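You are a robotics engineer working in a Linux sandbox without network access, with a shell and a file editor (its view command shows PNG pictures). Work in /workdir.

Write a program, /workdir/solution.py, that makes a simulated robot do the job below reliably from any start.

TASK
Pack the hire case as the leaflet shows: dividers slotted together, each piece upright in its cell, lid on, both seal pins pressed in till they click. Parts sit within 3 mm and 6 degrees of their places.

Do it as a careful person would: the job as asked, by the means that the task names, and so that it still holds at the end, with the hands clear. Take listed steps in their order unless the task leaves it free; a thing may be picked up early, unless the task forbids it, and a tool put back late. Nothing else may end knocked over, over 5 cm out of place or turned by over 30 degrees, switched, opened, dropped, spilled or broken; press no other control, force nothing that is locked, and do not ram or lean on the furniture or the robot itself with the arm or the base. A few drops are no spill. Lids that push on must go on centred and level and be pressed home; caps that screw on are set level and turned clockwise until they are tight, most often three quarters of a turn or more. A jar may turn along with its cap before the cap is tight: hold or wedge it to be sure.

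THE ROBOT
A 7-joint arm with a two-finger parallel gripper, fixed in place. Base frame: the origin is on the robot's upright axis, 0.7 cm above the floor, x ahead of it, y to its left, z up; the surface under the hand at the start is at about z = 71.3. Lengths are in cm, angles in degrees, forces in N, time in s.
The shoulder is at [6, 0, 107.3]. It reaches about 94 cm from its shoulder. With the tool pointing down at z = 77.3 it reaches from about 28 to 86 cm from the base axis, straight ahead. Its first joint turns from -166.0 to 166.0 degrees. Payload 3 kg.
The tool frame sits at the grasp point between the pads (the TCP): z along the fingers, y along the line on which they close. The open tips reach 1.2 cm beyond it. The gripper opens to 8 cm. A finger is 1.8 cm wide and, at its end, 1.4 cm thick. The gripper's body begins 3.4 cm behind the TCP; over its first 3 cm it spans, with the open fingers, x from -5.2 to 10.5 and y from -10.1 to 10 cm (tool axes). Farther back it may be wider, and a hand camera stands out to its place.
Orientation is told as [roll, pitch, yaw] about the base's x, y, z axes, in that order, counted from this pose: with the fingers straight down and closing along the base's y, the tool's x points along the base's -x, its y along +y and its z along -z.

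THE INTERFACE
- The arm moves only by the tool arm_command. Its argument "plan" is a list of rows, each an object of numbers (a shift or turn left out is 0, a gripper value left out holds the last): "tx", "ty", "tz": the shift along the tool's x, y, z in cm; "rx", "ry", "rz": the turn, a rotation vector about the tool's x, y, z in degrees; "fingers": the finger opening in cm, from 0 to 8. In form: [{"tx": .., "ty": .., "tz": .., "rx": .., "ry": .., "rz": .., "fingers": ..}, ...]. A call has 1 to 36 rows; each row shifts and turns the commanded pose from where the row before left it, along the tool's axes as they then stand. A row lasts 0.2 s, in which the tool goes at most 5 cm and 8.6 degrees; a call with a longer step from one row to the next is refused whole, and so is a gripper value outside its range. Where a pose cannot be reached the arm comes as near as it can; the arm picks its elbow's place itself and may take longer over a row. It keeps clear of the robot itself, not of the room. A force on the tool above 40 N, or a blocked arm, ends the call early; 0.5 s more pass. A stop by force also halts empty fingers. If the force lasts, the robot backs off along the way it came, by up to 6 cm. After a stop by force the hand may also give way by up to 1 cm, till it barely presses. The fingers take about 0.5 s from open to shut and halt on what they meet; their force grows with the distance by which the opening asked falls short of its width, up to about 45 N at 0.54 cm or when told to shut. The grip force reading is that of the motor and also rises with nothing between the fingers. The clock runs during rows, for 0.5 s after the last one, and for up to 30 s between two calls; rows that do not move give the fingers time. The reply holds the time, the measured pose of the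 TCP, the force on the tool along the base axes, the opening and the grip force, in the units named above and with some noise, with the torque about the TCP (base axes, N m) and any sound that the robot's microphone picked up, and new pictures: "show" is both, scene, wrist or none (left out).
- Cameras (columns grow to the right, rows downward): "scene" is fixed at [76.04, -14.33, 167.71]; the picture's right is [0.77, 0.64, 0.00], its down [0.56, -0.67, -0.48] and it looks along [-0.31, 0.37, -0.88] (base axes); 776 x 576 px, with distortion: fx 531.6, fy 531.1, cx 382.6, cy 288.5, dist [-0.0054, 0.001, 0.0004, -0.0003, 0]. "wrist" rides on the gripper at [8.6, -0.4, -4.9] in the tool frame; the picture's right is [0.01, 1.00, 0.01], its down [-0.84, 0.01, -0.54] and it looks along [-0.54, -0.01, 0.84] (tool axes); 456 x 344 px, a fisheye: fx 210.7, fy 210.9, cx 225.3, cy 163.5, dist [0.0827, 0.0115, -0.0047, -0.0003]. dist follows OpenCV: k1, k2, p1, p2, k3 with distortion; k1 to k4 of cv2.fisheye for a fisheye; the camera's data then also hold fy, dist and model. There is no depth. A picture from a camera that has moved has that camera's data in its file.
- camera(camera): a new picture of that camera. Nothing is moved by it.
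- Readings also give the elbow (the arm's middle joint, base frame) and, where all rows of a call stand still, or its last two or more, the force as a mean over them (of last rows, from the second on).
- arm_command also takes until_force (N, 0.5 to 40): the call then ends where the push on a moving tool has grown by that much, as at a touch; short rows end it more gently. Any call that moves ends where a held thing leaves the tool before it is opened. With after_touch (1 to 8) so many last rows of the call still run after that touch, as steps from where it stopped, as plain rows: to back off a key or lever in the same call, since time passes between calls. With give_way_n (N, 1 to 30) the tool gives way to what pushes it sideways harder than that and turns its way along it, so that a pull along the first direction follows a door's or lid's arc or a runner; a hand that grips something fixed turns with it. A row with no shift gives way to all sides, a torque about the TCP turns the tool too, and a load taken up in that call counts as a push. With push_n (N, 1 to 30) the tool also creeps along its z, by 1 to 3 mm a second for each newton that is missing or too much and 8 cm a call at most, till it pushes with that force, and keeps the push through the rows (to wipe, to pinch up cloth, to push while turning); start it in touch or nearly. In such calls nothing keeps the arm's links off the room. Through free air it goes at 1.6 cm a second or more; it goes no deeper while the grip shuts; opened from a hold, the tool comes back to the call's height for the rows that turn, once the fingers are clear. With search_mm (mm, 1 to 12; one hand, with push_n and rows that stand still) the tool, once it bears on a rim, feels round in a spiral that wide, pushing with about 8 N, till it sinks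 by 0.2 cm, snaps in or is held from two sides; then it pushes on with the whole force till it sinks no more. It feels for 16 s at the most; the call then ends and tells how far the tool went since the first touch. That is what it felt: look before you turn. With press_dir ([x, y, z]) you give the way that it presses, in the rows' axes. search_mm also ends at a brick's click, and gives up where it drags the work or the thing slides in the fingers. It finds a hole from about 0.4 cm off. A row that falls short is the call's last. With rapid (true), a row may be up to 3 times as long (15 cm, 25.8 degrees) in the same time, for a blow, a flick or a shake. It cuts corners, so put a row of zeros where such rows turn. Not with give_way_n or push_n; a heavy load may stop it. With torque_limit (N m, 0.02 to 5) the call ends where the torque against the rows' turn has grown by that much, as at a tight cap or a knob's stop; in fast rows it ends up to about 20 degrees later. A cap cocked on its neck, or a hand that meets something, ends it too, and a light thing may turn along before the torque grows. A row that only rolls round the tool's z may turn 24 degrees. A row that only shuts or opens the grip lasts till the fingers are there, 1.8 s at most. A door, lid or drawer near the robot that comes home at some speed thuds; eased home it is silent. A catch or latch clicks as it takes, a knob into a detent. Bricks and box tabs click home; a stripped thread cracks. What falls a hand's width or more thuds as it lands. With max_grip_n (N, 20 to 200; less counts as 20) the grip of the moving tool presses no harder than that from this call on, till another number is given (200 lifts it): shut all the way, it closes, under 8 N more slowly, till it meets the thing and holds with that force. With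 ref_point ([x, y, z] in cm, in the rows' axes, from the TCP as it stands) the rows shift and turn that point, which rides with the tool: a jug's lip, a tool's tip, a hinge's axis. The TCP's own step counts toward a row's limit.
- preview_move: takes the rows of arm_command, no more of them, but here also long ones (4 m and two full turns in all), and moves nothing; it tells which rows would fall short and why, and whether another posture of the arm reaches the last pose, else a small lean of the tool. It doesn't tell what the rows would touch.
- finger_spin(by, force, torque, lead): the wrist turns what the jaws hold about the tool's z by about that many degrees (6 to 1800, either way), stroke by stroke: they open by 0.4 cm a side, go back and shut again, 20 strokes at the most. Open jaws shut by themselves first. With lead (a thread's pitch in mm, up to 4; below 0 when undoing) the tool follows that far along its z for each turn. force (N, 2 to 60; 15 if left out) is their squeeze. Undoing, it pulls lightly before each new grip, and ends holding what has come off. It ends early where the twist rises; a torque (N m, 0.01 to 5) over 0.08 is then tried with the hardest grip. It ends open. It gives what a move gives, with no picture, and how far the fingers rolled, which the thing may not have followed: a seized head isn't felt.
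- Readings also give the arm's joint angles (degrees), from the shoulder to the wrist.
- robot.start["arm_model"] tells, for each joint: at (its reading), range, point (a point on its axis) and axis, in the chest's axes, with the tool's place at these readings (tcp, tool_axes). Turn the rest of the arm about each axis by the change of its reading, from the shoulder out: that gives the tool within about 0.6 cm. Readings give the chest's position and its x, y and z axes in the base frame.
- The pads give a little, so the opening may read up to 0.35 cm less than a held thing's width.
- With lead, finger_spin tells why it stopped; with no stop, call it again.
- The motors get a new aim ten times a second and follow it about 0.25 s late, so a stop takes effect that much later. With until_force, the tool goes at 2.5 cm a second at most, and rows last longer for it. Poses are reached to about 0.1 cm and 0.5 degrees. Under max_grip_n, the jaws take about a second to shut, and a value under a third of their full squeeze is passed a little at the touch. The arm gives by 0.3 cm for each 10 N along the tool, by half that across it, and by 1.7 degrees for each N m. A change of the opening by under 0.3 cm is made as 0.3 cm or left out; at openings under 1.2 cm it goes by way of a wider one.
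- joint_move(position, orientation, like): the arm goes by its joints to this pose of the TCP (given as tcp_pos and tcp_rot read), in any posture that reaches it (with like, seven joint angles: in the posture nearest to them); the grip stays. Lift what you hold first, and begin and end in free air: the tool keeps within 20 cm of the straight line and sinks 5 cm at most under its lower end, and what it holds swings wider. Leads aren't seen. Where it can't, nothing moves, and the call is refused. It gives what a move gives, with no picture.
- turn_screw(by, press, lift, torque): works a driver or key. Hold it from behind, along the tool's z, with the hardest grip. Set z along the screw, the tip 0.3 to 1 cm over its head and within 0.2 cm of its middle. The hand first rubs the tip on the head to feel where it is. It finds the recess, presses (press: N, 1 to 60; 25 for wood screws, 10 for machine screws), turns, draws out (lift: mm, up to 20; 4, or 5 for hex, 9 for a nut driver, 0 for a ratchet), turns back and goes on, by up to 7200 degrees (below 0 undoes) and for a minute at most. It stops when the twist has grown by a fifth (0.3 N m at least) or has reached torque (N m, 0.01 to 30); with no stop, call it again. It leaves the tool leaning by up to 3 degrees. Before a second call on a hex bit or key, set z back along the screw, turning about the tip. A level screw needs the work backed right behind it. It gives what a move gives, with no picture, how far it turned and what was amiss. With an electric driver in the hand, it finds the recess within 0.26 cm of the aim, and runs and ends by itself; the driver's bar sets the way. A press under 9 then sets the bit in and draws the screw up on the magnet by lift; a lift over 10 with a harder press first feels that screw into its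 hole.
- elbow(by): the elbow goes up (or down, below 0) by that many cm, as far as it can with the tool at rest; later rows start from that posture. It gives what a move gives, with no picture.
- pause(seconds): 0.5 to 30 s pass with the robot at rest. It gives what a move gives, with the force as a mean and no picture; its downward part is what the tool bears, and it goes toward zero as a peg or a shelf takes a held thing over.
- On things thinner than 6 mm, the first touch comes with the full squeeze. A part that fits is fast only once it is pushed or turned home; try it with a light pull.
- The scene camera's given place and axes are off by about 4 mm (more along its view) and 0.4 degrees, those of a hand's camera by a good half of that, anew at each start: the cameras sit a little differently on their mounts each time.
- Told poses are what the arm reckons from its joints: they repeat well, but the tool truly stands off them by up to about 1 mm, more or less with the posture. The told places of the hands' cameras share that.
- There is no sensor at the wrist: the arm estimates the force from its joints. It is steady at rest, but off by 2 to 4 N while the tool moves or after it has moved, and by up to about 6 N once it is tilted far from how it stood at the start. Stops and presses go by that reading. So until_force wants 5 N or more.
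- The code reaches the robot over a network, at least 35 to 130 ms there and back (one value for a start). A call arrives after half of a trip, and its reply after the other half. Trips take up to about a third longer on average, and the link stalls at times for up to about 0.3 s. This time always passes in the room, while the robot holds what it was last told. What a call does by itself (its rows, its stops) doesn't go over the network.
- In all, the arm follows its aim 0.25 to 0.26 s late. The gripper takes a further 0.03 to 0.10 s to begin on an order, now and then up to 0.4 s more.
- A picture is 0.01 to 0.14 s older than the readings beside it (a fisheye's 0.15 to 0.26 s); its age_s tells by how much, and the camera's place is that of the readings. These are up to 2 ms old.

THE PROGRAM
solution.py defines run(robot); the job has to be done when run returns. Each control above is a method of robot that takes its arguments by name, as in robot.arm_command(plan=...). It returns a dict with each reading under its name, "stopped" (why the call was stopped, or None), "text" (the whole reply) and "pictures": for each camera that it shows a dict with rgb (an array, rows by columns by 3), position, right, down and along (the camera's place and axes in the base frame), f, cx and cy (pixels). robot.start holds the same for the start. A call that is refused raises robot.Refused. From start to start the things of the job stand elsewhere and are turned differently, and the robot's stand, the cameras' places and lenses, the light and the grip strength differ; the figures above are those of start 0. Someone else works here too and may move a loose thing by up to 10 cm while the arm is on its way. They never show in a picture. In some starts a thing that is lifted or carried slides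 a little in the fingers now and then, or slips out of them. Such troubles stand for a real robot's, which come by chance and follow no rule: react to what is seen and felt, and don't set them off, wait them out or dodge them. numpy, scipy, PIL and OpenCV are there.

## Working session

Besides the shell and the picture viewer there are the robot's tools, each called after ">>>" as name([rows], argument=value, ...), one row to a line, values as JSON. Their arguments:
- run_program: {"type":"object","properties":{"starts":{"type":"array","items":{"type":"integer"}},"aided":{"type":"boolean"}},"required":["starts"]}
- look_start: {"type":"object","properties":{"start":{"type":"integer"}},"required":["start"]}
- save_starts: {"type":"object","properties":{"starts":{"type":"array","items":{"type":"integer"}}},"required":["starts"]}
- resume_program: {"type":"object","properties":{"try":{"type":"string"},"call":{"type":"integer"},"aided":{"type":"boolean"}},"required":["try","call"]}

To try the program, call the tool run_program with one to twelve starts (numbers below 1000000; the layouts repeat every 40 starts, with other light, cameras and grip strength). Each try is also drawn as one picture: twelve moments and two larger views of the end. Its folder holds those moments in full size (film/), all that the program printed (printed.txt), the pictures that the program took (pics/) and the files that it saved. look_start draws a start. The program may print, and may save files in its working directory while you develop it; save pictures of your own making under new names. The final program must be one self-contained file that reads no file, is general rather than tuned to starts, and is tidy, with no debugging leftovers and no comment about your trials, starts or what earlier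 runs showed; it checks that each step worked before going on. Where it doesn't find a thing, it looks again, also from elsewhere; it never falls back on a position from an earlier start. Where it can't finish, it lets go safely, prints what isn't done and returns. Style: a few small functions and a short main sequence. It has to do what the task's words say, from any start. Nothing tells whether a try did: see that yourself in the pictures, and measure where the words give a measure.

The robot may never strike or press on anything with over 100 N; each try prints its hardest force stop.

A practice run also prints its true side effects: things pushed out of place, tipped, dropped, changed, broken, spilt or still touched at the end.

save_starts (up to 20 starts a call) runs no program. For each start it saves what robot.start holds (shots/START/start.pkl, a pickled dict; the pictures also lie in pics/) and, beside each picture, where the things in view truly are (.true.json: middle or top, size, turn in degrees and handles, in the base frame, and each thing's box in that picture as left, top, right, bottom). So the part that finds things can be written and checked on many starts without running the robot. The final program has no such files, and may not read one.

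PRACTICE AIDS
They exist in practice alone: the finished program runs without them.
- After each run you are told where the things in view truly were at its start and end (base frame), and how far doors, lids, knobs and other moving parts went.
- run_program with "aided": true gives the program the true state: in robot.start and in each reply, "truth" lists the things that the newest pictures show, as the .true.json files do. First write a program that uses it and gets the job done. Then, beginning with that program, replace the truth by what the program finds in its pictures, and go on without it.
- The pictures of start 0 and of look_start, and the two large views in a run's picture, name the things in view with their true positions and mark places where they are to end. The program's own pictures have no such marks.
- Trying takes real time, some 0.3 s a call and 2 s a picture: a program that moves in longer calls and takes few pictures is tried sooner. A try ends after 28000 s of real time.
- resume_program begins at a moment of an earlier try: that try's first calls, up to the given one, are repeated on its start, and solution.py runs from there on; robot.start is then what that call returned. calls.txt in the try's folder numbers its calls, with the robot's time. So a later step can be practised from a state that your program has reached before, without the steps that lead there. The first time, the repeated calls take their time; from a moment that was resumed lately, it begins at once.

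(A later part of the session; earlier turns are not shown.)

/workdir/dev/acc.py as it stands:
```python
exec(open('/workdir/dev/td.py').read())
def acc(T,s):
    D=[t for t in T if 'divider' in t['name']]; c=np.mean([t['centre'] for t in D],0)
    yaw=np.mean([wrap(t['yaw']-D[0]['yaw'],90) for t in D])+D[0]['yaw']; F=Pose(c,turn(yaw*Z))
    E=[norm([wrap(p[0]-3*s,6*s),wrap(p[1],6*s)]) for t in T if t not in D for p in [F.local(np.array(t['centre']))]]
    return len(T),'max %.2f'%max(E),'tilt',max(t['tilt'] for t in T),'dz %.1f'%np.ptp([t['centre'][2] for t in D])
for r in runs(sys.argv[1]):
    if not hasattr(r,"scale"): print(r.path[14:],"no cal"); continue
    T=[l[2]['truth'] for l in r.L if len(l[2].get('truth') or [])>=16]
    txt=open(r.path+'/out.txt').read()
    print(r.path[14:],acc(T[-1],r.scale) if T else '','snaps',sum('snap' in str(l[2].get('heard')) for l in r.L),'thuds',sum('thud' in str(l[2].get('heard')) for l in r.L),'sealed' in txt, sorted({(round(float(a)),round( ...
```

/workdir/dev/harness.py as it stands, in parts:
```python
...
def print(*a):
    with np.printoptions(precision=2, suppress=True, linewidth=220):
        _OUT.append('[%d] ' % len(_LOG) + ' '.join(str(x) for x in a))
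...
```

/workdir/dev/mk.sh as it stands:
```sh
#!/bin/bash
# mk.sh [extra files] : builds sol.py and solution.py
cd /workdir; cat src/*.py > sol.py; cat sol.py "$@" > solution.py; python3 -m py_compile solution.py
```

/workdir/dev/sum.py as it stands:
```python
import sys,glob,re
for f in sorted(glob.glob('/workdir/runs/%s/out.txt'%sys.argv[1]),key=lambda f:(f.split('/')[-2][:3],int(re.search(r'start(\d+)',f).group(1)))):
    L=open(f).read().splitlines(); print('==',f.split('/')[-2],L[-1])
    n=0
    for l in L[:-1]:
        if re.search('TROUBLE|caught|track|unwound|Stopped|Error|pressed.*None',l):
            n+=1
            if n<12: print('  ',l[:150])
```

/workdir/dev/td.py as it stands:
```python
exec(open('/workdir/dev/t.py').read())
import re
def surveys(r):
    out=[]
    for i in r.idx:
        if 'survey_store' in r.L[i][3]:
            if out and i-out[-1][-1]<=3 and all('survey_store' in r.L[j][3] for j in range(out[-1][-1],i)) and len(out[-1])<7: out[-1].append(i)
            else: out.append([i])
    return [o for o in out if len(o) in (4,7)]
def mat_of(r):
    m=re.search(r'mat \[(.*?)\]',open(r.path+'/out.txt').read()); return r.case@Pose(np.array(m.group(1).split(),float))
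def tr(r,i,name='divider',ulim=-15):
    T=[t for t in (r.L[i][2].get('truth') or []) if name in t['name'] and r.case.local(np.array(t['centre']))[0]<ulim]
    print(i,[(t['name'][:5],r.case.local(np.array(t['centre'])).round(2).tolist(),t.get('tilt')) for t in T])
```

```bash
cd /workdir && for d in runs/03[23]_*; do echo -n "${d#runs/} "; awk '/lid on/{f=1; print "L",$4,$5,$6,$7} f&&/down/&&$NF>1.7&&$NF<2.1&&prev!~/aside/{print} f&&/seen/{print} {prev=$0}' $d/out.txt | python3 -c "
import sys,re
o=[]
for l in sys.stdin:
    if l.startswith('L'): continue
    v=re.findall(r'\[(.*?)\]',l)[1].split(); o.append(('d'+v[2]) if 'down' in l else 's(%s,%s,%s)'%tuple(v))
print(' '.join(o))"; done; grep -h "track" runs/033_start57/out.txt; grep -h "lid on" runs/033*/out.txt
```

```text
032_start43 d0.69 s(0.1,-0.06,0.87) d0.53 s(0.12,-0.09,0.78)
032_start45 s(-0.14,-0.04,1.67) s(0.,0.,0.) s(0.,0.,0.) s(-0.13,-0.,1.64) d2.26 d0.6 s(0.18,0.08,0.84) d0.73 s(0.06,-0.06,0.99)
032_start46 d0.51 s(0.21,0.02,0.87) d0.71 s(0.07,-0.09,0.93)
032_start48 d0.67 s(0.28,-0.12,0.98) s(-0.07,-0.11,1.4) d1.54 d2.27 d0.42 s(-0.02,-0.14,0.54)
032_start49 032_start51 d0.48 s(0.07,0.05,0.72) d0.45 s(0.13,-0.03,0.69)
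032_start53 d0.42 s(0.14,0.04,0.75) d0.52 s(0.12,-0.08,0.76)
032_start54 
032_start62 d0.66 s(0.05,0.01,0.89) s(0.18,0.26,0.68) d1.55 d1.73 d0.66 s(0.01,-0.03,0.69)
032_start63 d0.53 s(0.22,0.,0.93) d0.71 s(0.16,-0.13,1.08)
032_start67 d0.48 s(0.15,-0.01,0.8) d0.7 s(0.03,-0.04,0.8)
032_start77 d0.5 s(0.07,0.01,0.59) s(-0.09,0.28,1.03) s(0.01,0.04,1.43) s(-0.14,0.13,1.05) s(0.,0.41,1.04) s(0.06,0.23,1.46)
033_start49 d0.71 s(0.2,0.03,1.04) d1.51 d2.29 d0.63 s(0.13,-0.05,1.04)
033_start55 s(-0.3,0.04,1.1) d0.4 s(0.13,-0.05,0.67) d0.71 s(0.06,-0.08,1.05)
033_start56 d0.51 s(0.03,0.,0.62) d0.72 s(0.01,-0.02,0.5)
033_start57 s(0.,0.,0.) d0.45 s(0.14,-0.08,0.7) s(-0.15,0.07,1.69) s(-0.21,0.1,1.12) s(-0.19,0.05,1.04) s(-0.19,0.1,1.79) s(-0.12,0.07,1.64)
033_start58 d0.47 s(0.14,-0.04,0.76) s(-0.14,-0.01,1.61) s(-0.14,0.06,1.68) d0.47 s(-0.03,-0.45,0.76)
033_start60 d0.62 s(0.08,-0.03,0.89) d0.44 s(0.08,-0.06,0.66)
033_start65 s(0.,0.,0.) d0.41 s(0.12,0.03,0.65) d0.5 s(0.13,-0.08,0.77)
033_start66 
033_start68 d0.5 s(0.17,0.,0.76) s(0.11,0.13,-0.01) d0.54 s(0.14,-0.12,0.8)
033_start69 d0.43 s(0.09,-0.02,0.55) d0.45 s(0.15,-0.06,0.68)
033_start77 d0.57 s(0.12,-0.04,0.82) d0.38 s(0.11,-0.03,0.54)
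033_start94 d0.5 s(0.14,0.01,0.75) s(0.,0.,0.) d0.39 s(0.17,-0.08,0.7)
[115]   track [ 0.03 -0.08  0.  ] -0.02 0.56
[127]   track [-0.02 -0.14  0.  ] 0.01 0.99
[369]   track [-0.01 -0.12  0.  ] -0.06 0.94
[380]   track [0.04 0.12 0.  ] -0.19 0.98
[397]   track [-0.13 -0.05  0.  ] 0.26 0.66
[428]   track [0.09 0.11 0.  ] -0.03 0.88
[484]   lid on [-0.06  0.03 -0.06] [0.23 0.34 0.01] 0.79
[508]   lid on [-0.07  0.03 -0.51] [ 0.3  -0.49  0.14] 0.38
[530]   lid on [ 0.01 -0.01 -0.08] [ 0.48 -0.02  0.02] 0.87
[439]   lid on [ 0.02  0.01 -0.11] [ 0.59  0.04 -0.22] 0.9
[448]   lid on [ 0.06  0.02 -0.12] [0.35 0.02 0.25] 0.81
[457]   lid on [ 0.01 -0.07 -0.07] [-0.78  0.06 -0.02] 0.87
[434]   lid on [ 0.06 -0.04 -0.1 ] [ 0.35  0.19 -0.09] 0.82
[464]   lid on [-0.01 -0.01 -0.1 ] [0.37 0.2  0.  ] 0.9
[498]   lid on [-0.06  0.01 -0.08] [ 0.52 -0.04 -0.04] 0.87
[466]   lid on [ 0.    0.04 -0.1 ] [ 0.79  0.01 -0.03] 0.92
[472]   lid on [ 0.04 -0.02 -0.06] [-0.83  0.06 -0.07] 0.87
[455]   lid on [-0.01  0.01 -0.06] [-0.84  0.04  0.02] 0.78Traceback (most recent call last):
  File "<string>", line 6, in <module>
    v=re.findall(r'\[(.*?)\]',l)[1].split(); o.append(('d'+v[2]) if 'down' in l else 's(%s,%s,%s)'%tuple(v))
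      ~~~~~~~~~~~~~~~~~~~~~~~~~~^^^
IndexError: list index out of range
```

```bash
cd /workdir && dev/mk.sh dev/harness.py
```

```text
(no output)
```

>>> run_program(starts=[66,50,52,59,70,71,72,73,74,75,76,78], aided=true)

```text
start 66: the program ran to its end; ended at 1262 s after 498 calls; force stops 0; side effects: none; picture: runs/036_start66/film.png
truly, at the start (base frame, cm): long divider middle [17.3, 41.5, 75.6], turned -43.0 degrees; long divider middle [19.2, 43.5, 75.6], turned 137.0 degrees; short divider middle [11.8, 35.6, 75.6], turned 137.0 degrees; short divider middle [13.6, 37.6, 75.6], turned 142.0 degrees; short divider middle [15.5, 39.6, 75.6], turned 137.0 degrees; shot glass middle [44.7, 3.0, 76.7], turned 123.0 degrees; shot glass middle [59.0, -0.1, 76.7], turned -126.0 degrees; shot glass middle [48.0, -3.3, 76.4], turned 137.0 degrees; shot glass middle [68.9, -4.7, 76.7], turned -82.0 degrees; votive glass middle [28.0, 18.4, 76.6], turned -110.0 degrees; votive glass middle [65.3, 14.9, 76.6], turned 99.0 degrees; votive glass middle [64.4, -13.2, 76.6], turned -30.0 degrees; votive glass middle [70.2, 28.5, 76.3], turned 105.0 degrees; sauce pot middle [76.1, 19.9, 76.5], turned -60.0 degrees; sauce pot middle [42.8, 14.3, 76.5], turned -170.0 degrees; sauce pot middle [62.7, 7.6, 76.5], turned -116.0 degrees
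truly, at the end (base frame, cm): long divider middle [46.3, 26.4, 76.0], turned -43.0 degrees; long divider middle [50.5, 30.9, 76.0], turned 137.0 degrees; short divider middle [44.0, 32.9, 76.0], turned 47.0 degrees; short divider middle [52.9, 24.4, 76.0], turned 47.0 degrees; short divider middle [48.5, 28.6, 76.0], turned 47.0 degrees; shot glass middle [50.3, 35.2, 77.1], turned 140.0 degrees; shot glass middle [46.4, 21.9, 77.1], turned -100.0 degrees; shot glass middle [54.9, 31.0, 77.1], turned -176.0 degrees; shot glass middle [41.9, 26.1, 77.1], turned 10.0 degrees; votive glass middle [55.2, 22.2, 77.0], turned -109.0 degrees; votive glass middle [46.1, 30.8, 77.0], turned 131.0 degrees; votive glass middle [41.6, 34.9, 77.0], turned 32.0 degrees; votive glass middle [50.7, 26.5, 77.0], turned 121.0 degrees; sauce pot middle [37.4, 30.5, 76.9], turned -43.0 degrees; sauce pot middle [45.7, 39.5, 76.9], turned -139.0 degrees; sauce pot middle [59.5, 26.7, 76.9], turned -84.0 degrees
cpu 43 calls 499 pics 155

start 50: the program ran to its end; ended at 1973 s after 807 calls; force stops 0; side effects: none; picture: runs/036_start50/film.png
truly, at the start (base frame, cm): long divider middle [20.4, 48.9, 74.0], turned 138.0 degrees; long divider middle [21.3, 50.5, 74.0], turned 138.0 degrees; short divider middle [14.2, 42.5, 74.0], turned 138.0 degrees; short divider middle [16.0, 44.5, 74.0], turned 138.0 degrees; short divider middle [17.7, 46.5, 74.0], turned 138.0 degrees; shot glass middle [66.5, 10.1, 75.1], turned 67.0 degrees; shot glass middle [62.6, 16.4, 75.1], turned 167.0 degrees; shot glass middle [83.8, 19.6, 75.1], turned -19.0 degrees; shot glass middle [60.3, 48.4, 74.8], turned -98.0 degrees; votive glass middle [52.8, 7.8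, 75.0], turned -138.0 degrees; votive glass middle [65.8, 1.4, 75.0], turned 179.0 degrees; votive glass middle [73.2, 8.2, 75.0], turned -58.0 degrees; votive glass middle [68.3, 22.4, 75.0], turned 57.0 degrees; sauce pot middle [69.5, -2.5, 74.9], turned 162.0 degrees; sauce pot middle [81.8, 6.9, 74.7], turned -53.0 degrees; sauce pot middle [76.0, 33.3, 74.7], turned -26.0 degrees
truly, at the end (base frame, cm): long divider middle [48.7, 34.5, 74.4], turned 138.0 degrees; long divider middle [52.8, 39.1, 74.4], turned 138.0 degrees; short divider middle [50.8, 36.8, 74.4], turned 48.0 degrees; short divider middle [46.2, 40.9, 74.4], turned 48.0 degrees; short divider middle [55.4, 32.7, 74.4], turned 48.0 degrees; shot glass middle [44.5, 34.0, 75.5], turned 100.0 degrees; shot glass middle [57.4, 39.3, 75.5], turned -174.0 degrees; shot glass middle [49.1, 29.9, 75.5], turned 15.0 degrees; shot glass middle [52.7, 43.4, 75.5], turned -95.0 degrees; votive glass middle [48.6, 38.7, 75.4], turned -106.0 degrees; votive glass middle [57.8, 30.4, 75.4], turned 167.0 degrees; votive glass middle [53.3, 34.7, 75.4], turned 5.0 degrees; votive glass middle [44.0, 42.7, 75.4], turned 91.0 degrees; sauce pot middle [48.0, 47.4, 75.3], turned -150.0 degrees; sauce pot middle [53.8, 25.7, 75.3], turned 41.0 degrees; sauce pot middle [39.8, 38.1, 75.3], turned 8.0 degrees
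cpu 73 calls 808 pics 221

start 52: the program ran to its end; ended at 1547 s after 604 calls; force stops 0; side effects: none; picture: runs/036_start52/film.png
truly, at the start (base frame, cm): long divider middle [30.5, 53.8, 73.7], turned 132.0 degrees; long divider middle [32.5, 54.8, 73.7], turned 129.0 degrees; short divider middle [23.9, 49.9, 73.7], turned -52.0 degrees; short divider middle [26.6, 50.3, 73.7], turned 132.0 degrees; short divider middle [29.0, 50.9, 73.7], turned 129.0 degrees; shot glass middle [88.0, 28.9, 74.6], turned -138.0 degrees; shot glass middle [77.0, 5.5, 74.8], turned 114.0 degrees; shot glass middle [89.7, 20.3, 74.8], turned -114.0 degrees; shot glass middle [81.8, 15.6, 74.8], turned 160.0 degrees; votive glass middle [85.7, 9.0, 74.7], turned -144.0 degrees; votive glass middle [43.5, 27.1, 74.7], turned 25.0 degrees; votive glass middle [70.5, 12.1, 74.7], turned -149.0 degrees; votive glass middle [72.8, 22.8, 74.7], turned 110.0 degrees; sauce pot middle [53.4, 15.4, 74.6], turned -5.0 degrees; sauce pot middle [65.8, 7.1, 74.6], turned -76.0 degrees; sauce pot middle [62.5, 13.1, 74.6], turned 150.0 degrees
truly, at the end (base frame, cm): long divider middle [61.9, 40.3, 74.1], turned 133.0 degrees; long divider middle [57.5, 36.1, 74.1], turned 133.0 degrees; short divider middle [59.7, 38.2, 74.1], turned -137.0 degrees; short divider middle [55.6, 42.6, 74.1], turned 43.0 degrees; short divider middle [63.9, 33.8, 74.1], turned 44.0 degrees; shot glass middle [53.3, 36.1, 75.2], turned -156.0 degrees; shot glass middle [57.3, 31.6, 75.2], turned 33.0 degrees; shot glass middle [66.3, 40.2, 75.2], turned -69.0 degrees; shot glass middle [62.0, 44.5, 75.2], turned -171.0 degrees; votive glass middle [65.9, 31.6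, 75.1], turned -131.0 degrees; votive glass middle [53.4, 44.8, 75.1], turned 38.0 degrees; votive glass middle [61.7, 36.0, 75.1], turned -120.0 degrees; votive glass middle [57.6, 40.5, 75.1], turned 123.0 degrees; sauce pot middle [70.4, 35.7, 75.0], turned 21.0 degrees; sauce pot middle [61.6, 27.3, 75.0], turned -32.0 degrees; sauce pot middle [49.1, 40.6, 75.0], turned 163.0 degrees
cpu 75 calls 605 pics 202

start 59: the program ran to its end; ended at 2849 s after 799 calls; force stops 0; side effects: none; picture: runs/036_start59/film.png
truly, at the start (base frame, cm): long divider middle [14.1, 45.0, 73.8], turned 140.0 degrees; long divider middle [15.8, 47.0, 73.8], turned 140.0 degrees; short divider middle [10.9, 37.3, 73.8], turned 140.0 degrees; short divider middle [10.0, 41.5, 73.8], turned 140.0 degrees; short divider middle [12.4, 42.9, 73.8], turned 140.0 degrees; shot glass middle [26.9, 24.2, 74.9], turned 70.0 degrees; shot glass middle [72.7, 30.7, 74.7], turned -57.0 degrees; shot glass middle [47.5, 14.1, 74.9], turned -163.0 degrees; shot glass middle [62.3, 21.1, 74.9], turned 172.0 degrees; votive glass middle [76.5, 4.9, 74.6], turned 41.0 degrees; votive glass middle [39.7, 12.8, 74.8], turned -68.0 degrees; votive glass middle [65.8, 2.3, 74.8], turned -104.0 degrees; votive glass middle [60.0, 10.4, 74.8], turned -42.0 degrees; sauce pot middle [60.2, -3.5, 74.7], turned -152.0 degrees; sauce pot middle [72.8, 18.3, 74.7], turned -142.0 degrees; sauce pot middle [78.6, 12.4, 74.7], turned -68.0 degrees
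truly, at the end (base frame, cm): long divider middle [48.0, 36.6, 74.2], turned 141.0 degrees; long divider middle [44.1, 31.9, 74.2], turned 141.0 degrees; short divider middle [46.1, 34.2, 74.2], turned 51.0 degrees; short divider middle [50.8, 30.3, 74.2], turned 50.0 degrees; short divider middle [41.3, 38.1, 74.2], turned 51.0 degrees; shot glass middle [26.9, 24.2, 74.9], turned 71.0 degrees; shot glass middle [52.4, 37.0, 75.3], turned -36.0 degrees; shot glass middle [47.6, 40.9, 75.3], turned -127.0 degrees; shot glass middle [39.8, 31.3, 75.3], turned -152.0 degrees; votive glass middle [53.1, 28.4, 75.2], turned -180.0 degrees; votive glass middle [48.6, 32.3, 75.2], turned -29.0 degrees; votive glass middle [38.9, 40.0, 75.2], turned -53.0 degrees; votive glass middle [43.8, 36.2, 75.2], turned -6.0 degrees; sauce pot middle [60.2, -3.5, 74.7], turned -152.0 degrees; sauce pot middle [72.8, 18.3, 74.7], turned -142.0 degrees; sauce pot middle [78.6, 12.4, 74.7], turned -68.0 degrees
cpu 191 calls 800 pics 520

start 70: the program ran to its end; ended at 1572 s after 626 calls; force stops 1, the hardest at 42 N; side effects: none; picture: runs/036_start70/film.png
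truly, at the start (base frame, cm): long divider middle [21.8, 56.2, 73.7], turned 131.0 degrees; long divider middle [23.8, 57.9, 73.7], turned 131.0 degrees; short divider middle [15.9, 51.1, 73.7], turned 131.0 degrees; short divider middle [17.9, 52.8, 73.7], turned 131.0 degrees; short divider middle [19.9, 54.5, 73.7], turned 131.0 degrees; shot glass middle [71.7, 33.1, 74.7], turned 140.0 degrees; shot glass middle [85.5, 16.5, 74.5], turned -98.0 degrees; shot glass middle [59.3, 5.5, 74.7], turned -133.0 degrees; shot glass middle [48.2, 17.6, 74.7], turned 20.0 degrees; votive glass middle [53.7, 2.1, 74.4], turned 9.0 degrees; votive glass middle [82.5, 25.8, 74.4], turned -28.0 degrees; votive glass middle [75.4, 14.0, 74.6], turned -155.0 degrees; votive glass middle [69.4, 20.0, 74.6], turned 157.0 degrees; sauce pot middle [65.6, 25.4, 74.5], turned 115.0 degrees; sauce pot middle [68.8, 9.8, 74.5], turned 153.0 degrees; sauce pot middle [58.0, 17.5, 74.5], turned 161.0 degrees
truly, at the end (base frame, cm): long divider middle [53.3, 42.6, 74.1], turned 132.0 degrees; long divider middle [48.9, 38.6, 74.1], turned 132.0 degrees; short divider middle [51.1, 40.6, 74.1], turned 42.0 degrees; short divider middle [47.1, 45.0, 74.1], turned 42.0 degrees; short divider middle [55.1, 36.1, 74.1], turned 41.0 degrees; shot glass middle [53.7, 46.9, 75.1], turned 152.0 degrees; shot glass middle [48.7, 34.3, 75.1], turned -26.0 degrees; shot glass middle [57.7, 42.3, 75.1], turned -90.0 degrees; shot glass middle [44.7, 38.7, 75.1], turned 32.0 degrees; votive glass middle [45.3, 47.3, 75.0], turned 51.0 degrees; votive glass middle [57.1, 33.8, 75.0], turned -91.0 degrees; votive glass middle [49.2, 42.8, 75.0], turned -143.0 degrees; votive glass middle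 [53.3, 38.3, 75.0], turned 155.0 degrees; sauce pot middle [52.6, 29.8, 74.9], turned 127.0 degrees; sauce pot middle [40.6, 43.2, 74.9], turned -180.0 degrees; sauce pot middle [49.5, 51.2, 74.9], turned -171.0 degrees
cpu 59 calls 627 pics 209

start 71: the program ran to its end; ended at 1171 s after 479 calls; force stops 0; side effects: none; picture: runs/036_start71/film.png
truly, at the start (base frame, cm): long divider middle [10.0, 60.1, 74.5], turned 138.0 degrees; long divider middle [11.8, 62.1, 74.5], turned 138.0 degrees; short divider middle [4.6, 54.1, 74.5], turned -42.0 degrees; short divider middle [5.3, 57.3, 74.5], turned 132.0 degrees; short divider middle [8.2, 58.1, 74.5], turned 138.0 degrees; shot glass middle [35.0, 31.6, 75.6], turned 158.0 degrees; shot glass middle [55.9, 31.6, 75.6], turned 107.0 degrees; shot glass middle [61.5, 8.5, 75.6], turned -24.0 degrees; shot glass middle [73.1, 27.6, 75.6], turned -110.0 degrees; votive glass middle [57.2, 50.9, 75.5], turned -113.0 degrees; votive glass middle [77.7, 31.4, 75.5], turned -174.0 degrees; votive glass middle [54.1, 13.9, 75.5], turned 141.0 degrees; votive glass middle [69.0, 38.7, 75.5], turned 28.0 degrees; sauce pot middle [39.6, 26.1, 75.4], turned 41.0 degrees; sauce pot middle [63.0, 29.7, 75.4], turned 85.0 degrees; sauce pot middle [55.8, 20.6, 75.4], turned -108.0 degrees
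truly, at the end (base frame, cm): long divider middle [39.4, 45.6, 74.9], turned 138.0 degrees; long divider middle [43.6, 50.1, 74.9], turned 138.0 degrees; short divider middle [41.4, 47.9, 74.9], turned -132.0 degrees; short divider middle [46.1, 43.6, 74.9], turned 48.0 degrees; short divider middle [36.8, 52.0, 74.9], turned 48.0 degrees; shot glass middle [43.4, 54.5, 76.0], turned 161.0 degrees; shot glass middle [39.7, 41.2, 76.0], turned 80.0 degrees; shot glass middle [47.9, 50.5, 76.0], turned 9.0 degrees; shot glass middle [35.0, 45.3, 76.0], turned -77.0 degrees; votive glass middle [48.4, 41.6, 75.9], turned -80.0 degrees; votive glass middle [43.8, 45.8, 75.9], turned -156.0 degrees; votive glass middle [34.6, 54.2, 75.9], turned 174.0 degrees; votive glass middle [39.3, 49.9, 75.9], turned 46.0 degrees; sauce pot middle [30.4, 49.4, 75.8], turned 44.0 degrees; sauce pot middle [38.8, 58.7, 75.8], turned 104.0 degrees; sauce pot middle [44.3, 36.9, 75.8], turned -91.0 degrees
om(pose, fingers)
           ~~~~~~~~~~~~~~^^^^^^^^^^^^^^^
  File "solution.py", line 1179, in look_from
    self.arm.follow(self.route(pose) + [pose] * 2, fingers, show="wrist")
    ~~~~~~~~~~~~~~~^^^^^^^^^^^^^^^^^^^^^^^^^^^^^^^^^^^^^^^^^^^^^^^^^^^^^^
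  File "solution.py", line 319, in follow
    self._check_stop()
    ~~~~~~~~~~~~~~~~^^
  File "solution.py", line 342, in _check_stop
    raise Trouble(self.reply["stopped"] or "a pose is out of reach")
<run_path>.Trouble: a pose is out of reach

cpu 42 calls 480 pics 149

start 72: the program ran to its end; ended at 1127 s after 433 calls; force stops 0; side effects: none; picture: runs/036_start72/film.png
truly, at the start (base frame, cm): long divider middle [19.7, 64.4, 74.6], turned 136.0 degrees; long divider middle [21.6, 66.4, 74.6], turned 136.0 degrees; short divider middle [14.3, 58.7, 74.6], turned 136.0 degrees; short divider middle [15.0, 61.9, 74.6], turned 130.0 degrees; short divider middle [19.2, 61.8, 74.6], turned 133.0 degrees; shot glass middle [41.2, 28.6, 75.4], turned -147.0 degrees; shot glass middle [74.7, 15.1, 75.3], turned -92.0 degrees; shot glass middle [44.1, 36.0, 75.7], turned -155.0 degrees; shot glass middle [87.7, 29.2, 75.4], turned -144.0 degrees; votive glass middle [70.4, 41.1, 75.6], turned 102.0 degrees; votive glass middle [69.2, 10.9, 75.4], turned 140.0 degrees; votive glass middle [59.1, 23.7, 75.6], turned -170.0 degrees; votive glass middle [68.3, 35.5, 75.6], turned 68.0 degrees; sauce pot middle [79.0, 20.9, 75.2], turned -52.0 degrees; sauce pot middle [56.1, 14.0, 75.2], turned 35.0 degrees; sauce pot middle [74.2, 24.7, 75.5], turned -53.0 degrees
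truly, at the end (base frame, cm): long divider middle [48.2, 49.3, 75.0], turned 136.0 degrees; long divider middle [52.4, 53.7, 75.0], turned 136.0 degrees; short divider middle [54.7, 47.3, 75.0], turned 46.0 degrees; short divider middle [45.9, 55.8, 75.0], turned 46.0 degrees; short divider middle [50.3, 51.5, 75.0], turned 46.0 degrees; shot glass middle [56.7, 53.7, 76.0], turned -145.0 degrees; shot glass middle [43.8, 49.1, 76.0], turned -1.0 degrees; shot glass middle [52.4, 58.0, 76.0], turned -154.0 degrees; shot glass middle [94.2, 22.7, 75.1], turned -166.0 degrees; votive glass middle [48.0, 53.6, 75.9], turned 114.0 degrees; votive glass middle [56.9, 45.1, 75.9], turned -128.0 degrees; votive glass middle [52.5, 49.4, 75.9], turned -156.0 degrees; votive glass middle [43.7, 57.8, 75.9], turned 84.0 degrees; sauce pot middle [55.2, 25.6, 75.5], turned 24.0 degrees; sauce pot middle [56.1, 14.0, 75.2], turned 35.0 degrees; sauce pot middle [74.2, 24.7, 75.5], turned -53.0 degrees
cpu 64 calls 434 pics 180

start 73: the program ran to its end; ended at 1482 s after 444 calls; force stops 0; side effects: none; picture: runs/036_start73/film.png
truly, at the start (base frame, cm): long divider middle [9.6, 55.5, 75.2], turned 137.0 degrees; long divider middle [11.9, 58.2, 75.2], turned 138.0 degrees; short divider middle [3.8, 49.3, 75.2], turned 136.0 degrees; short divider middle [6.2, 51.9, 75.2], turned 137.0 degrees; short divider middle [7.9, 53.7, 75.2], turned 137.0 degrees; shot glass middle [45.8, 6.0, 76.0], turned -101.0 degrees; shot glass middle [46.8, 14.0, 76.3], turned -140.0 degrees; shot glass middle [47.6, 25.1, 76.3], turned 36.0 degrees; shot glass middle [69.5, 32.6, 76.1], turned 36.0 degrees; votive glass middle [35.1, 25.5, 76.2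], turned -7.0 degrees; votive glass middle [55.0, 28.2, 76.2], turned -11.0 degrees; votive glass middle [41.0, 17.7, 76.2], turned -15.0 degrees; votive glass middle [64.9, 38.5, 75.6], turned 137.0 degrees; sauce pot middle [58.7, 3.5, 75.5], turned 12.0 degrees; sauce pot middle [62.9, 12.2, 75.9], turned 78.0 degrees; sauce pot middle [70.7, 15.8, 75.5], turned -9.0 degrees
truly, at the end (base frame, cm): long divider middle [40.8, 45.7, 75.6], turned 136.0 degrees; long divider middle [19.3, 75.2, 78.2], turned 119.0 degrees; short divider middle [3.8, 49.3, 75.2], turned 136.0 degrees; short divider middle [6.2, 51.9, 75.2], turned 137.0 degrees; short divider middle [7.9, 53.7, 75.2], turned 137.0 degrees; shot glass middle [45.8, 6.0, 76.0], turned -100.0 degrees; shot glass middle [46.8, 14.0, 76.3], turned -140.0 degrees; shot glass middle [47.6, 25.1, 76.3], turned 36.0 degrees; shot glass middle [69.6, 32.6, 76.0], turned 35.0 degrees; votive glass middle [35.1, 25.5, 76.2], turned -7.0 degrees; votive glass middle [55.0, 28.2, 76.2], turned -11.0 degrees; votive glass middle [41.0, 17.7, 76.2], turned -15.0 degrees; votive glass middle [64.9, 38.5, 75.6], turned 137.0 degrees; sauce pot middle [58.7, 3.5, 75.5], turned 12.0 degrees; sauce pot middle [63.0, 12.1, 75.9], turned 79.0 degrees; sauce pot middle [70.7, 15.8, 75.5], turned -9.0 degrees
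cpu 95 calls 445 pics 274

start 74: the program ran to its end; ended at 1559 s after 607 calls; force stops 0; side effects: none; picture: runs/036_start74/film.png
truly, at the start (base frame, cm): long divider middle [20.8, 56.4, 74.8], turned 141.0 degrees; long divider middle [22.4, 58.4, 74.8], turned 141.0 degrees; short divider middle [15.5, 48.9, 74.8], turned 141.0 degrees; short divider middle [17.5, 50.9, 74.8], turned 142.0 degrees; short divider middle [20.0, 52.5, 74.8], turned 141.0 degrees; shot glass middle [63.2, 25.0, 75.8], turned -69.0 degrees; shot glass middle [51.5, 26.1, 75.8], turned -159.0 degrees; shot glass middle [68.0, 30.5, 75.8], turned -160.0 degrees; shot glass middle [78.5, 42.9, 75.6], turned 73.0 degrees; votive glass middle [74.8, 6.7, 75.4], turned 26.0 degrees; votive glass middle [63.1, 11.4, 75.7], turned 179.0 degrees; votive glass middle [44.0, 27.8, 75.7], turned -2.0 degrees; votive glass middle [56.0, 17.9, 75.7], turned -136.0 degrees; sauce pot middle [81.2, 18.8, 75.7], turned 34.0 degrees; sauce pot middle [73.3, 19.8, 75.7], turned 37.0 degrees; sauce pot middle [87.4, 23.3, 75.4], turned 137.0 degrees
truly, at the end (base frame, cm): long divider middle [53.4, 48.4, 75.2], turned 141.0 degrees; long divider middle [49.7, 43.7, 75.2], turned 141.0 degrees; short divider middle [51.5, 46.1, 75.2], turned 51.0 degrees; short divider middle [46.9, 49.9, 75.2], turned 51.0 degrees; short divider middle [56.3, 42.3, 75.2], turned 51.0 degrees; shot glass middle [57.7, 48.9, 76.2], turned -138.0 degrees; shot glass middle [52.9, 52.7, 76.2], turned -138.0 degrees; shot glass middle [45.4, 43.3, 76.2], turned -141.0 degrees; shot glass middle [50.1, 39.5, 76.2], turned -66.0 degrees; votive glass middle [58.5, 40.3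, 76.1], turned 152.0 degrees; votive glass middle [44.5, 51.9, 76.1], turned -153.0 degrees; votive glass middle [53.9, 44.1, 76.1], turned -26.0 degrees; votive glass middle [49.3, 47.9, 76.1], turned -101.0 degrees; sauce pot middle [48.3, 56.5, 76.0], turned 84.0 degrees; sauce pot middle [62.5, 45.0, 76.0], turned 73.0 degrees; sauce pot middle [40.6, 47.1, 76.0], turned -144.0 degrees
cpu 66 calls 608 pics 199

start 75: the program ran to its end; ended at 3352 s after 870 calls; force stops 1, the hardest at 40 N; side effects: none; picture: runs/036_start75/film.png
truly, at the start (base frame, cm): long divider middle [18.9, 46.0, 74.1], turned -52.0 degrees; long divider middle [21.0, 47.6, 74.1], turned 128.0 degrees; short divider middle [11.2, 41.8, 74.1], turned 123.0 degrees; short divider middle [15.3, 40.3, 74.1], turned 120.0 degrees; short divider middle [16.8, 44.3, 74.1], turned 128.0 degrees; shot glass middle [59.1, -16.4, 74.9], turned -168.0 degrees; shot glass middle [33.0, 10.6, 75.0], turned -164.0 degrees; shot glass middle [45.2, 8.6, 75.2], turned 34.0 degrees; shot glass middle [69.0, 1.4, 75.2], turned 33.0 degrees; votive glass middle [78.8, 8.0, 75.1], turned 77.0 degrees; votive glass middle [59.9, 7.4, 75.1], turned 170.0 degrees; votive glass middle [70.8, 13.4, 75.1], turned -115.0 degrees; votive glass middle [59.6, 37.2, 74.8], turned -162.0 degrees; sauce pot middle [84.0, 2.8, 74.7], turned -97.0 degrees; sauce pot middle [49.7, -1.4, 75.0], turned -34.0 degrees; sauce pot middle [64.4, -9.6, 75.0], turned -119.0 degrees
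truly, at the end (base frame, cm): long divider middle [50.3, 30.6, 74.5], turned -51.0 degrees; long divider middle [45.5, 26.7, 74.5], turned 129.0 degrees; short divider middle [44.0, 33.5, 74.5], turned 39.0 degrees; short divider middle [47.9, 28.7, 74.5], turned 39.0 degrees; short divider middle [51.7, 23.8, 74.5], turned 39.0 degrees; shot glass middle [41.1, 27.1, 75.6], turned -73.0 degrees; shot glass middle [33.0, 10.6, 75.0], turned -164.0 degrees; shot glass middle [54.6, 30.2, 75.6], turned 59.0 degrees; shot glass middle [50.7, 35.1, 75.6], turned 73.0 degrees; votive glass middle [53.7, 21.6, 75.5], turned 71.0 degrees; votive glass middle [49.8, 26.3, 75.5], turned -163.0 degrees; votive glass middle [42.0, 35.9, 75.5], turned -91.0 degrees; votive glass middle [46.0, 31.2, 75.5], turned -157.0 degrees; sauce pot middle [84.0, 2.7, 74.7], turned -97.0 degrees; sauce pot middle [49.7, -1.4, 75.0], turned -34.0 degrees; sauce pot middle [64.5, -9.6, 75.0], turned -119.0 degrees
cpu 206 calls 871 pics 616

start 76: the program ran to its end; ended at 1283 s after 428 calls; force stops 0; side effects: none; picture: runs/036_start76/film.png
truly, at the start (base frame, cm): long divider middle [25.5, 57.3, 74.5], turned 135.0 degrees; long divider middle [27.3, 59.1, 74.5], turned 136.0 degrees; short divider middle [17.8, 53.0, 74.5], turned 139.0 degrees; short divider middle [23.1, 51.4, 74.5], turned 133.0 degrees; short divider middle [23.6, 55.5, 74.5], turned 136.0 degrees; shot glass middle [56.8, 23.5, 75.6], turned -83.0 degrees; shot glass middle [82.1, 11.6, 75.0], turned -21.0 degrees; shot glass middle [72.1, 2.4, 75.0], turned 47.0 degrees; shot glass middle [78.1, 27.9, 75.6], turned -40.0 degrees; votive glass middle [74.4, 15.3,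 75.5], turned -136.0 degrees; votive glass middle [75.7, 35.5, 75.5], turned -100.0 degrees; votive glass middle [46.7, 24.0, 75.5], turned 2.0 degrees; votive glass middle [88.0, 17.5, 74.9], turned -128.0 degrees; sauce pot middle [70.4, 10.2, 75.4], turned -140.0 degrees; sauce pot middle [70.3, 29.4, 75.4], turned 113.0 degrees; sauce pot middle [70.9, 22.3, 75.4], turned -103.0 degrees
truly, at the end (base frame, cm): long divider middle [57.2, 46.5, 74.9], turned 136.0 degrees; long divider middle [53.0, 42.3, 74.9], turned 136.0 degrees; short divider middle [55.1, 44.5, 74.9], turned 45.0 degrees; short divider middle [50.9, 48.6, 74.9], turned 46.0 degrees; short divider middle [28.1, 57.8, 73.5], turned 132.0 degrees; shot glass middle [56.8, 23.5, 75.6], turned -83.0 degrees; shot glass middle [82.1, 11.6, 75.0], turned -21.0 degrees; shot glass middle [72.1, 2.4, 75.0], turned 47.0 degrees; shot glass middle [78.1, 27.8, 75.6], turned -40.0 degrees; votive glass middle [74.4, 15.3, 75.5], turned -136.0 degrees; votive glass middle [75.6, 35.5, 75.5], turned -100.0 degrees; votive glass middle [46.7, 24.0, 75.5], turned 2.0 degrees; votive glass middle [88.0, 17.5, 74.9], turned -128.0 degrees; sauce pot middle [70.4, 10.2, 75.4], turned -140.0 degrees; sauce pot middle [70.3, 29.4, 75.4], turned 113.0 degrees; sauce pot middle [70.9, 22.3, 75.4], turned -103.0 degrees
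cpu 92 calls 429 pics 286

start 78: the program ran to its end; ended at 1417 s after 561 calls; force stops 0; side effects: none; picture: runs/036_start78/film.png
truly, at the start (base frame, cm): long divider middle [16.8, 54.3, 73.6], turned 136.0 degrees; long divider middle [18.6, 56.2, 73.6], turned 136.0 degrees; short divider middle [11.6, 48.8, 73.6], turned 136.0 degrees; short divider middle [13.3, 50.7, 73.6], turned 136.0 degrees; short divider middle [15.1, 52.5, 73.6], turned 136.0 degrees; shot glass middle [78.2, 23.6, 74.7], turned -32.0 degrees; shot glass middle [66.1, 19.1, 74.7], turned -141.0 degrees; shot glass middle [41.6, 15.1, 74.4], turned 160.0 degrees; shot glass middle [64.1, 44.7, 74.1], turned 94.0 degrees; votive glass middle [54.3, 9.4, 74.6], turned 33.0 degrees; votive glass middle [68.9, 5.3, 74.0], turned 50.0 degrees; votive glass middle [73.7, 10.1, 74.0], turned 143.0 degrees; votive glass middle [70.5, 25.5, 74.6], turned 2.0 degrees; sauce pot middle [61.4, -2.0, 73.9], turned -150.0 degrees; sauce pot middle [54.3, 23.1, 74.5], turned -82.0 degrees; sauce pot middle [83.8, 26.2, 73.9], turned 5.0 degrees
truly, at the end (base frame, cm): long divider middle [44.1, 40.0, 74.0], turned 137.0 degrees; long divider middle [48.1, 44.3, 74.0], turned 137.0 degrees; short divider middle [46.2, 42.2, 74.0], turned 47.0 degrees; short divider middle [41.9, 46.1, 74.0], turned 47.0 degrees; short divider middle [50.4, 38.2, 74.0], turned 47.0 degrees; shot glass middle [40.0, 39.9, 75.0], turned -4.0 degrees; shot glass middle [48.0, 48.4, 75.0], turned -110.0 degrees; shot glass middle [52.3, 44.3, 75.0], turned 177.0 degrees; shot glass middle [44.2, 35.9, 75.0], turned 112.0 degrees; votive glass middle [39.7, 48.1, 74.9],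 turned 70.0 degrees; votive glass middle [44.1, 44.0, 74.9], turned 97.0 degrees; votive glass middle [48.2, 40.1, 74.9], turned 174.0 degrees; votive glass middle [52.6, 36.1, 74.9], turned 49.0 degrees; sauce pot middle [43.8, 52.3, 74.8], turned -104.0 degrees; sauce pot middle [56.5, 40.5, 74.8], turned -66.0 degrees; sauce pot middle [48.4, 31.9, 74.8], turned 36.0 degrees
cpu 59 calls 562 pics 182
```

```bash
cd /workdir; python3 dev/acc.py '036*'; python3 dev/sum.py '036*' | cut -c1-200
```

```text
036_start50 (16, 'max 0.38', 'tilt', 3, 'dz 0.0') snaps 1 thuds 0 False [(-7, -21), (10, -19)]
036_start52 (16, 'max 0.23', 'tilt', 0, 'dz 0.0') snaps 2 thuds 0 True [(3, -14), (8, -23)]
036_start59 (16, 'max 3.41', 'tilt', 1, 'dz 0.0') snaps 0 thuds 0 False [(6, 15), (23, -22)]
036_start66 (16, 'max 0.17', 'tilt', 1, 'dz 0.0') snaps 2 thuds 0 True [(-22, -21), (29, -19)]
036_start70 (16, 'max 0.21', 'tilt', 0, 'dz 0.0') snaps 2 thuds 0 True [(-30, -23), (11, -19)]
036_start71 (16, 'max 0.15', 'tilt', 0, 'dz 0.0') snaps 1 thuds 0 False [(-12, -21), (-8, -24)]
036_start72 (16, 'max 3.51', 'tilt', 11, 'dz 0.0') snaps 0 thuds 0 False [(-11, -22), (18, -25)]
036_start73 (16, 'max 3.09', 'tilt', 57, 'dz 3.0') snaps 0 thuds 0 False [(-9, -14), (-5, -25)]
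036_start74 (16, 'max 0.14', 'tilt', 0, 'dz 0.0') snaps 2 thuds 0 True [(-10, -17), (-8, -20)]
036_start75 (16, 'max 3.02', 'tilt', 15, 'dz 0.0') snaps 0 thuds 0 False [(-14, -18), (20, -11)]
036_start76 (16, 'max 2.85', 'tilt', 90, 'dz 1.4') snaps 0 thuds 0 False [(-8, -20), (-3, -14)]
036_start78 (16, 'max 0.17', 'tilt', 0, 'dz 0.0') snaps 2 thuds 0 True [(-16, -14), (10, -17)]
== 036_start50 cpu 73 calls 808 pics 221
   [96]   track [0.13 0.05 0.  ] 0.05 0.85
   [212]   track [ 0.07 -0.14  0.  ] -0.31 0.87
   [410]   track [-0.1  -0.01  0.  ] 0.13 0.57
   [427]   track [ 0.1  -0.11  0.  ] -0.06 0.81
   [555] TROUBLE the pin doesn't go into its hole
   [618] TROUBLE the pin doesn't go into its hole
   [676] TROUBLE the pin doesn't go into its hole
   [734] TROUBLE the pin doesn't go into its hole
   [796] TROUBLE the pin doesn't go into its hole
   [804] Stopped because the pin doesn't go into its hole. Not done: seal pins.
== 036_start52 cpu 75 calls 605 pics 202
   [89]   track [0.17 0.01 0.  ] 0.12 0.9
   [147]   track [-0.02 -0.16  0.  ] 0.17 1.0
   [176]   track [-0.01 -0.17  0.  ] -0.38 0.97
   [264] TROUBLE the fingers missed
   [295] TROUBLE stopped in row 8: the held thing left the tool; the commanded pose is now the measured one
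   [372]   track [ 0.19 -0.38  0.  ] 1.1 0.83
== 036_start59 cpu 191 calls 800 pics 520
   [141]   track [0.15 0.05 0.  ] -0.13 0.83
   [251]   caught [0.15 0.01 4.17]
   [252]   caught [0.2  0.01 4.12]
   [267]   caught [-0.29 -0.08  4.42]
   [269]   caught [ 0.18 -0.    4.1 ]
   [270]   caught [0.19 0.02 4.12]
   [280] TROUBLE the divider doesn't go in
   [562]   unwound [30.6, -22.4, 11.8, 142.0, 5.4, 60.1, -4.7]
   [584] TROUBLE no shot glass is to be seen
   [638] TROUBLE no shot glass is to be seen
   [689] TROUBLE no shot glass is to be seen
== 036_start66 cpu 43 calls 499 pics 155
   [183]   track [ 0.01 -0.12  0.  ] -0.31 0.96
   [193]   unwound [16.9, -24.2, 17.8, 140.2, 8.3, 63.1, -7.1]
   [350]   track [ 0.05 -0.11  0.  ] -0.04 0.82
   [378]   track [-0.06 -0.04  0.  ] 0.13 0.59
== 036_start70 cpu 59 calls 627 pics 209
   [63]   track [0.2  0.04 0.  ] -0.06 0.87
   [106] TROUBLE stopped in row 4: the force on the tool passed its limit at 42 N (the readings are from after the stop); the commanded pose is now the m
   [159]   track [-0.   -0.14  0.  ] -0.12 1.0
   [288]   track [0.08 0.21 0.  ] 0.77 0.95
   [326]   track [0.13 0.02 0.  ] 0.01 1.0
   [340]   track [-0.13 -0.05  0.  ] -0.05 0.91
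   [382]   track [ 0.26 -0.08  0.  ] -0.45 0.95
   [486]   track [-0.08  0.11  0.  ] 0.16 0.58
== 036_start71 cpu 42 calls 480 pics 149
   [460] TROUBLE a pose is out of reach
   [462] TROUBLE a pose is out of reach
   [464] TROUBLE a pose is out of reach
   [466] TROUBLE a pose is out of reach
   [468] TROUBLE a pose is out of reach
   [470] TROUBLE a pose is out of reach
   [472] TROUBLE a pose is out of reach
   [474] TROUBLE a pose is out of reach
   [476] TROUBLE a pose is out of reach
   [478] TROUBLE a pose is out of reach
   [478] Stopped because a pose is out of reach. Not done: seal pins.
== 036_start72 cpu 64 calls 434 pics 180
   [61]   track [0.15 0.09 0.  ] -0.17 0.88
   [119]   track [ 0.03 -0.15  0.  ] -0.02 0.99
   [148]   track [ 0.03 -0.12  0.  ] 0.21 1.0
   [177]   track [ 0.01 -0.19  0.  ] 0.11 0.98
   [340] TROUBLE the shot glass has moved
   [360] TROUBLE the fingers missed
   [398] TROUBLE the hand has no room
   [413] TROUBLE the hand has no room
   [428] TROUBLE the hand has no room
   [430] Stopped because the hand has no room. Not done: pieces, lid, seal pins.
== 036_start73 cpu 95 calls 445 pics 274
   [24]   unwound [42.9, -23.4, 13.0, 140.2, 5.9, 62.9, -4.8]
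   [50]   track [-0.12  0.02  0.  ] -0.03 0.99
   [68]   track [0.37 0.06 0.  ] -0.39 0.97
   [85] TROUBLE the divider doesn't go in
   [94]   track [ 0.14 -0.    0.  ] -0.01 0.86
   [169] TROUBLE the fingers missed
   [222] TROUBLE the fingers missed
   [295] TROUBLE something is in the hand's way
   [364] TROUBLE something is in the hand's way
   [417]   unwound [43.1, -23.4, 12.9, 140.5, 5.7, 62.4, -4.6]
   [438] TROUBLE something is in the hand's way
== 036_start74 cpu 66 calls 608 pics 199
   [144]   track [ 0.06 -0.12  0.  ] 0.18 0.99
   [267] TROUBLE stopped in row 4: the held thing left the tool; the commanded pose is now the measured one
   [319] TROUBLE the fingers missed
   [418]   track [-0.26 -0.23  0.  ] 0.55 0.48
   [420]   track again [-0.28 -0.23  0.  ] 0.34 0.76
   [431]   track [0.06 0.   0.  ] 0.15 0.53
   [433]   track again [-0.02 -0.01  0.  ] 0.04 0.81
   [446] TROUBLE the sauce pot doesn't go into its cell
== 036_start75 cpu 206 calls 871 pics 616
   [156]   track [0.15 0.03 0.  ] 0.18 0.86
   [181] TROUBLE stopped in row 18: the force on the tool passed its limit at 40 N (the readings are from after the stop); the commanded pose is now the 
   [267] TROUBLE a part is caught
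   [456]   track [0.01 0.13 0.  ] 0.4 0.99
   [485]   unwound [28.3, -22.4, 8.8, 141.7, 4.0, 60.5, -3.4]
   [654] TROUBLE no shot glass is to be seen
   [680]   unwound [28.1, -22.3, 9.0, 141.7, 4.0, 60.5, -3.0]
   [704] TROUBLE no shot glass is to be seen
   [730]   unwound [28.1, -22.3, 9.0, 141.7, 3.9, 60.4, -3.3]
   [758] TROUBLE no shot glass is to be seen
   [784]   unwound [28.6, -22.4, 8.5, 141.7, 3.8, 60.5, -3.1]
== 036_start76 cpu 92 calls 429 pics 286
   [103] TROUBLE stopped in row 8: the held thing left the tool; the commanded pose is now the measured one
   [152]   track [ 0.04 -0.12  0.  ] 0.38 0.99
   [275] TROUBLE the hand has no room
   [306] TROUBLE the hand has no room
   [332] TROUBLE the hand has no room
   [396] TROUBLE the hand has no room
   [422] TROUBLE the hand has no room
   [425] Stopped because the hand has no room. Not done: dividers, pieces, lid, seal pins.
== 036_start78 cpu 59 calls 562 pics 182
   [306] TROUBLE stopped in row 7: the held thing left the tool; the commanded pose is now the measured one
   [425]   track [-0.06  0.    0.  ] 0.08 0.57
   [436]   track [ 0.01 -0.    0.  ] 0.0 0.55
```

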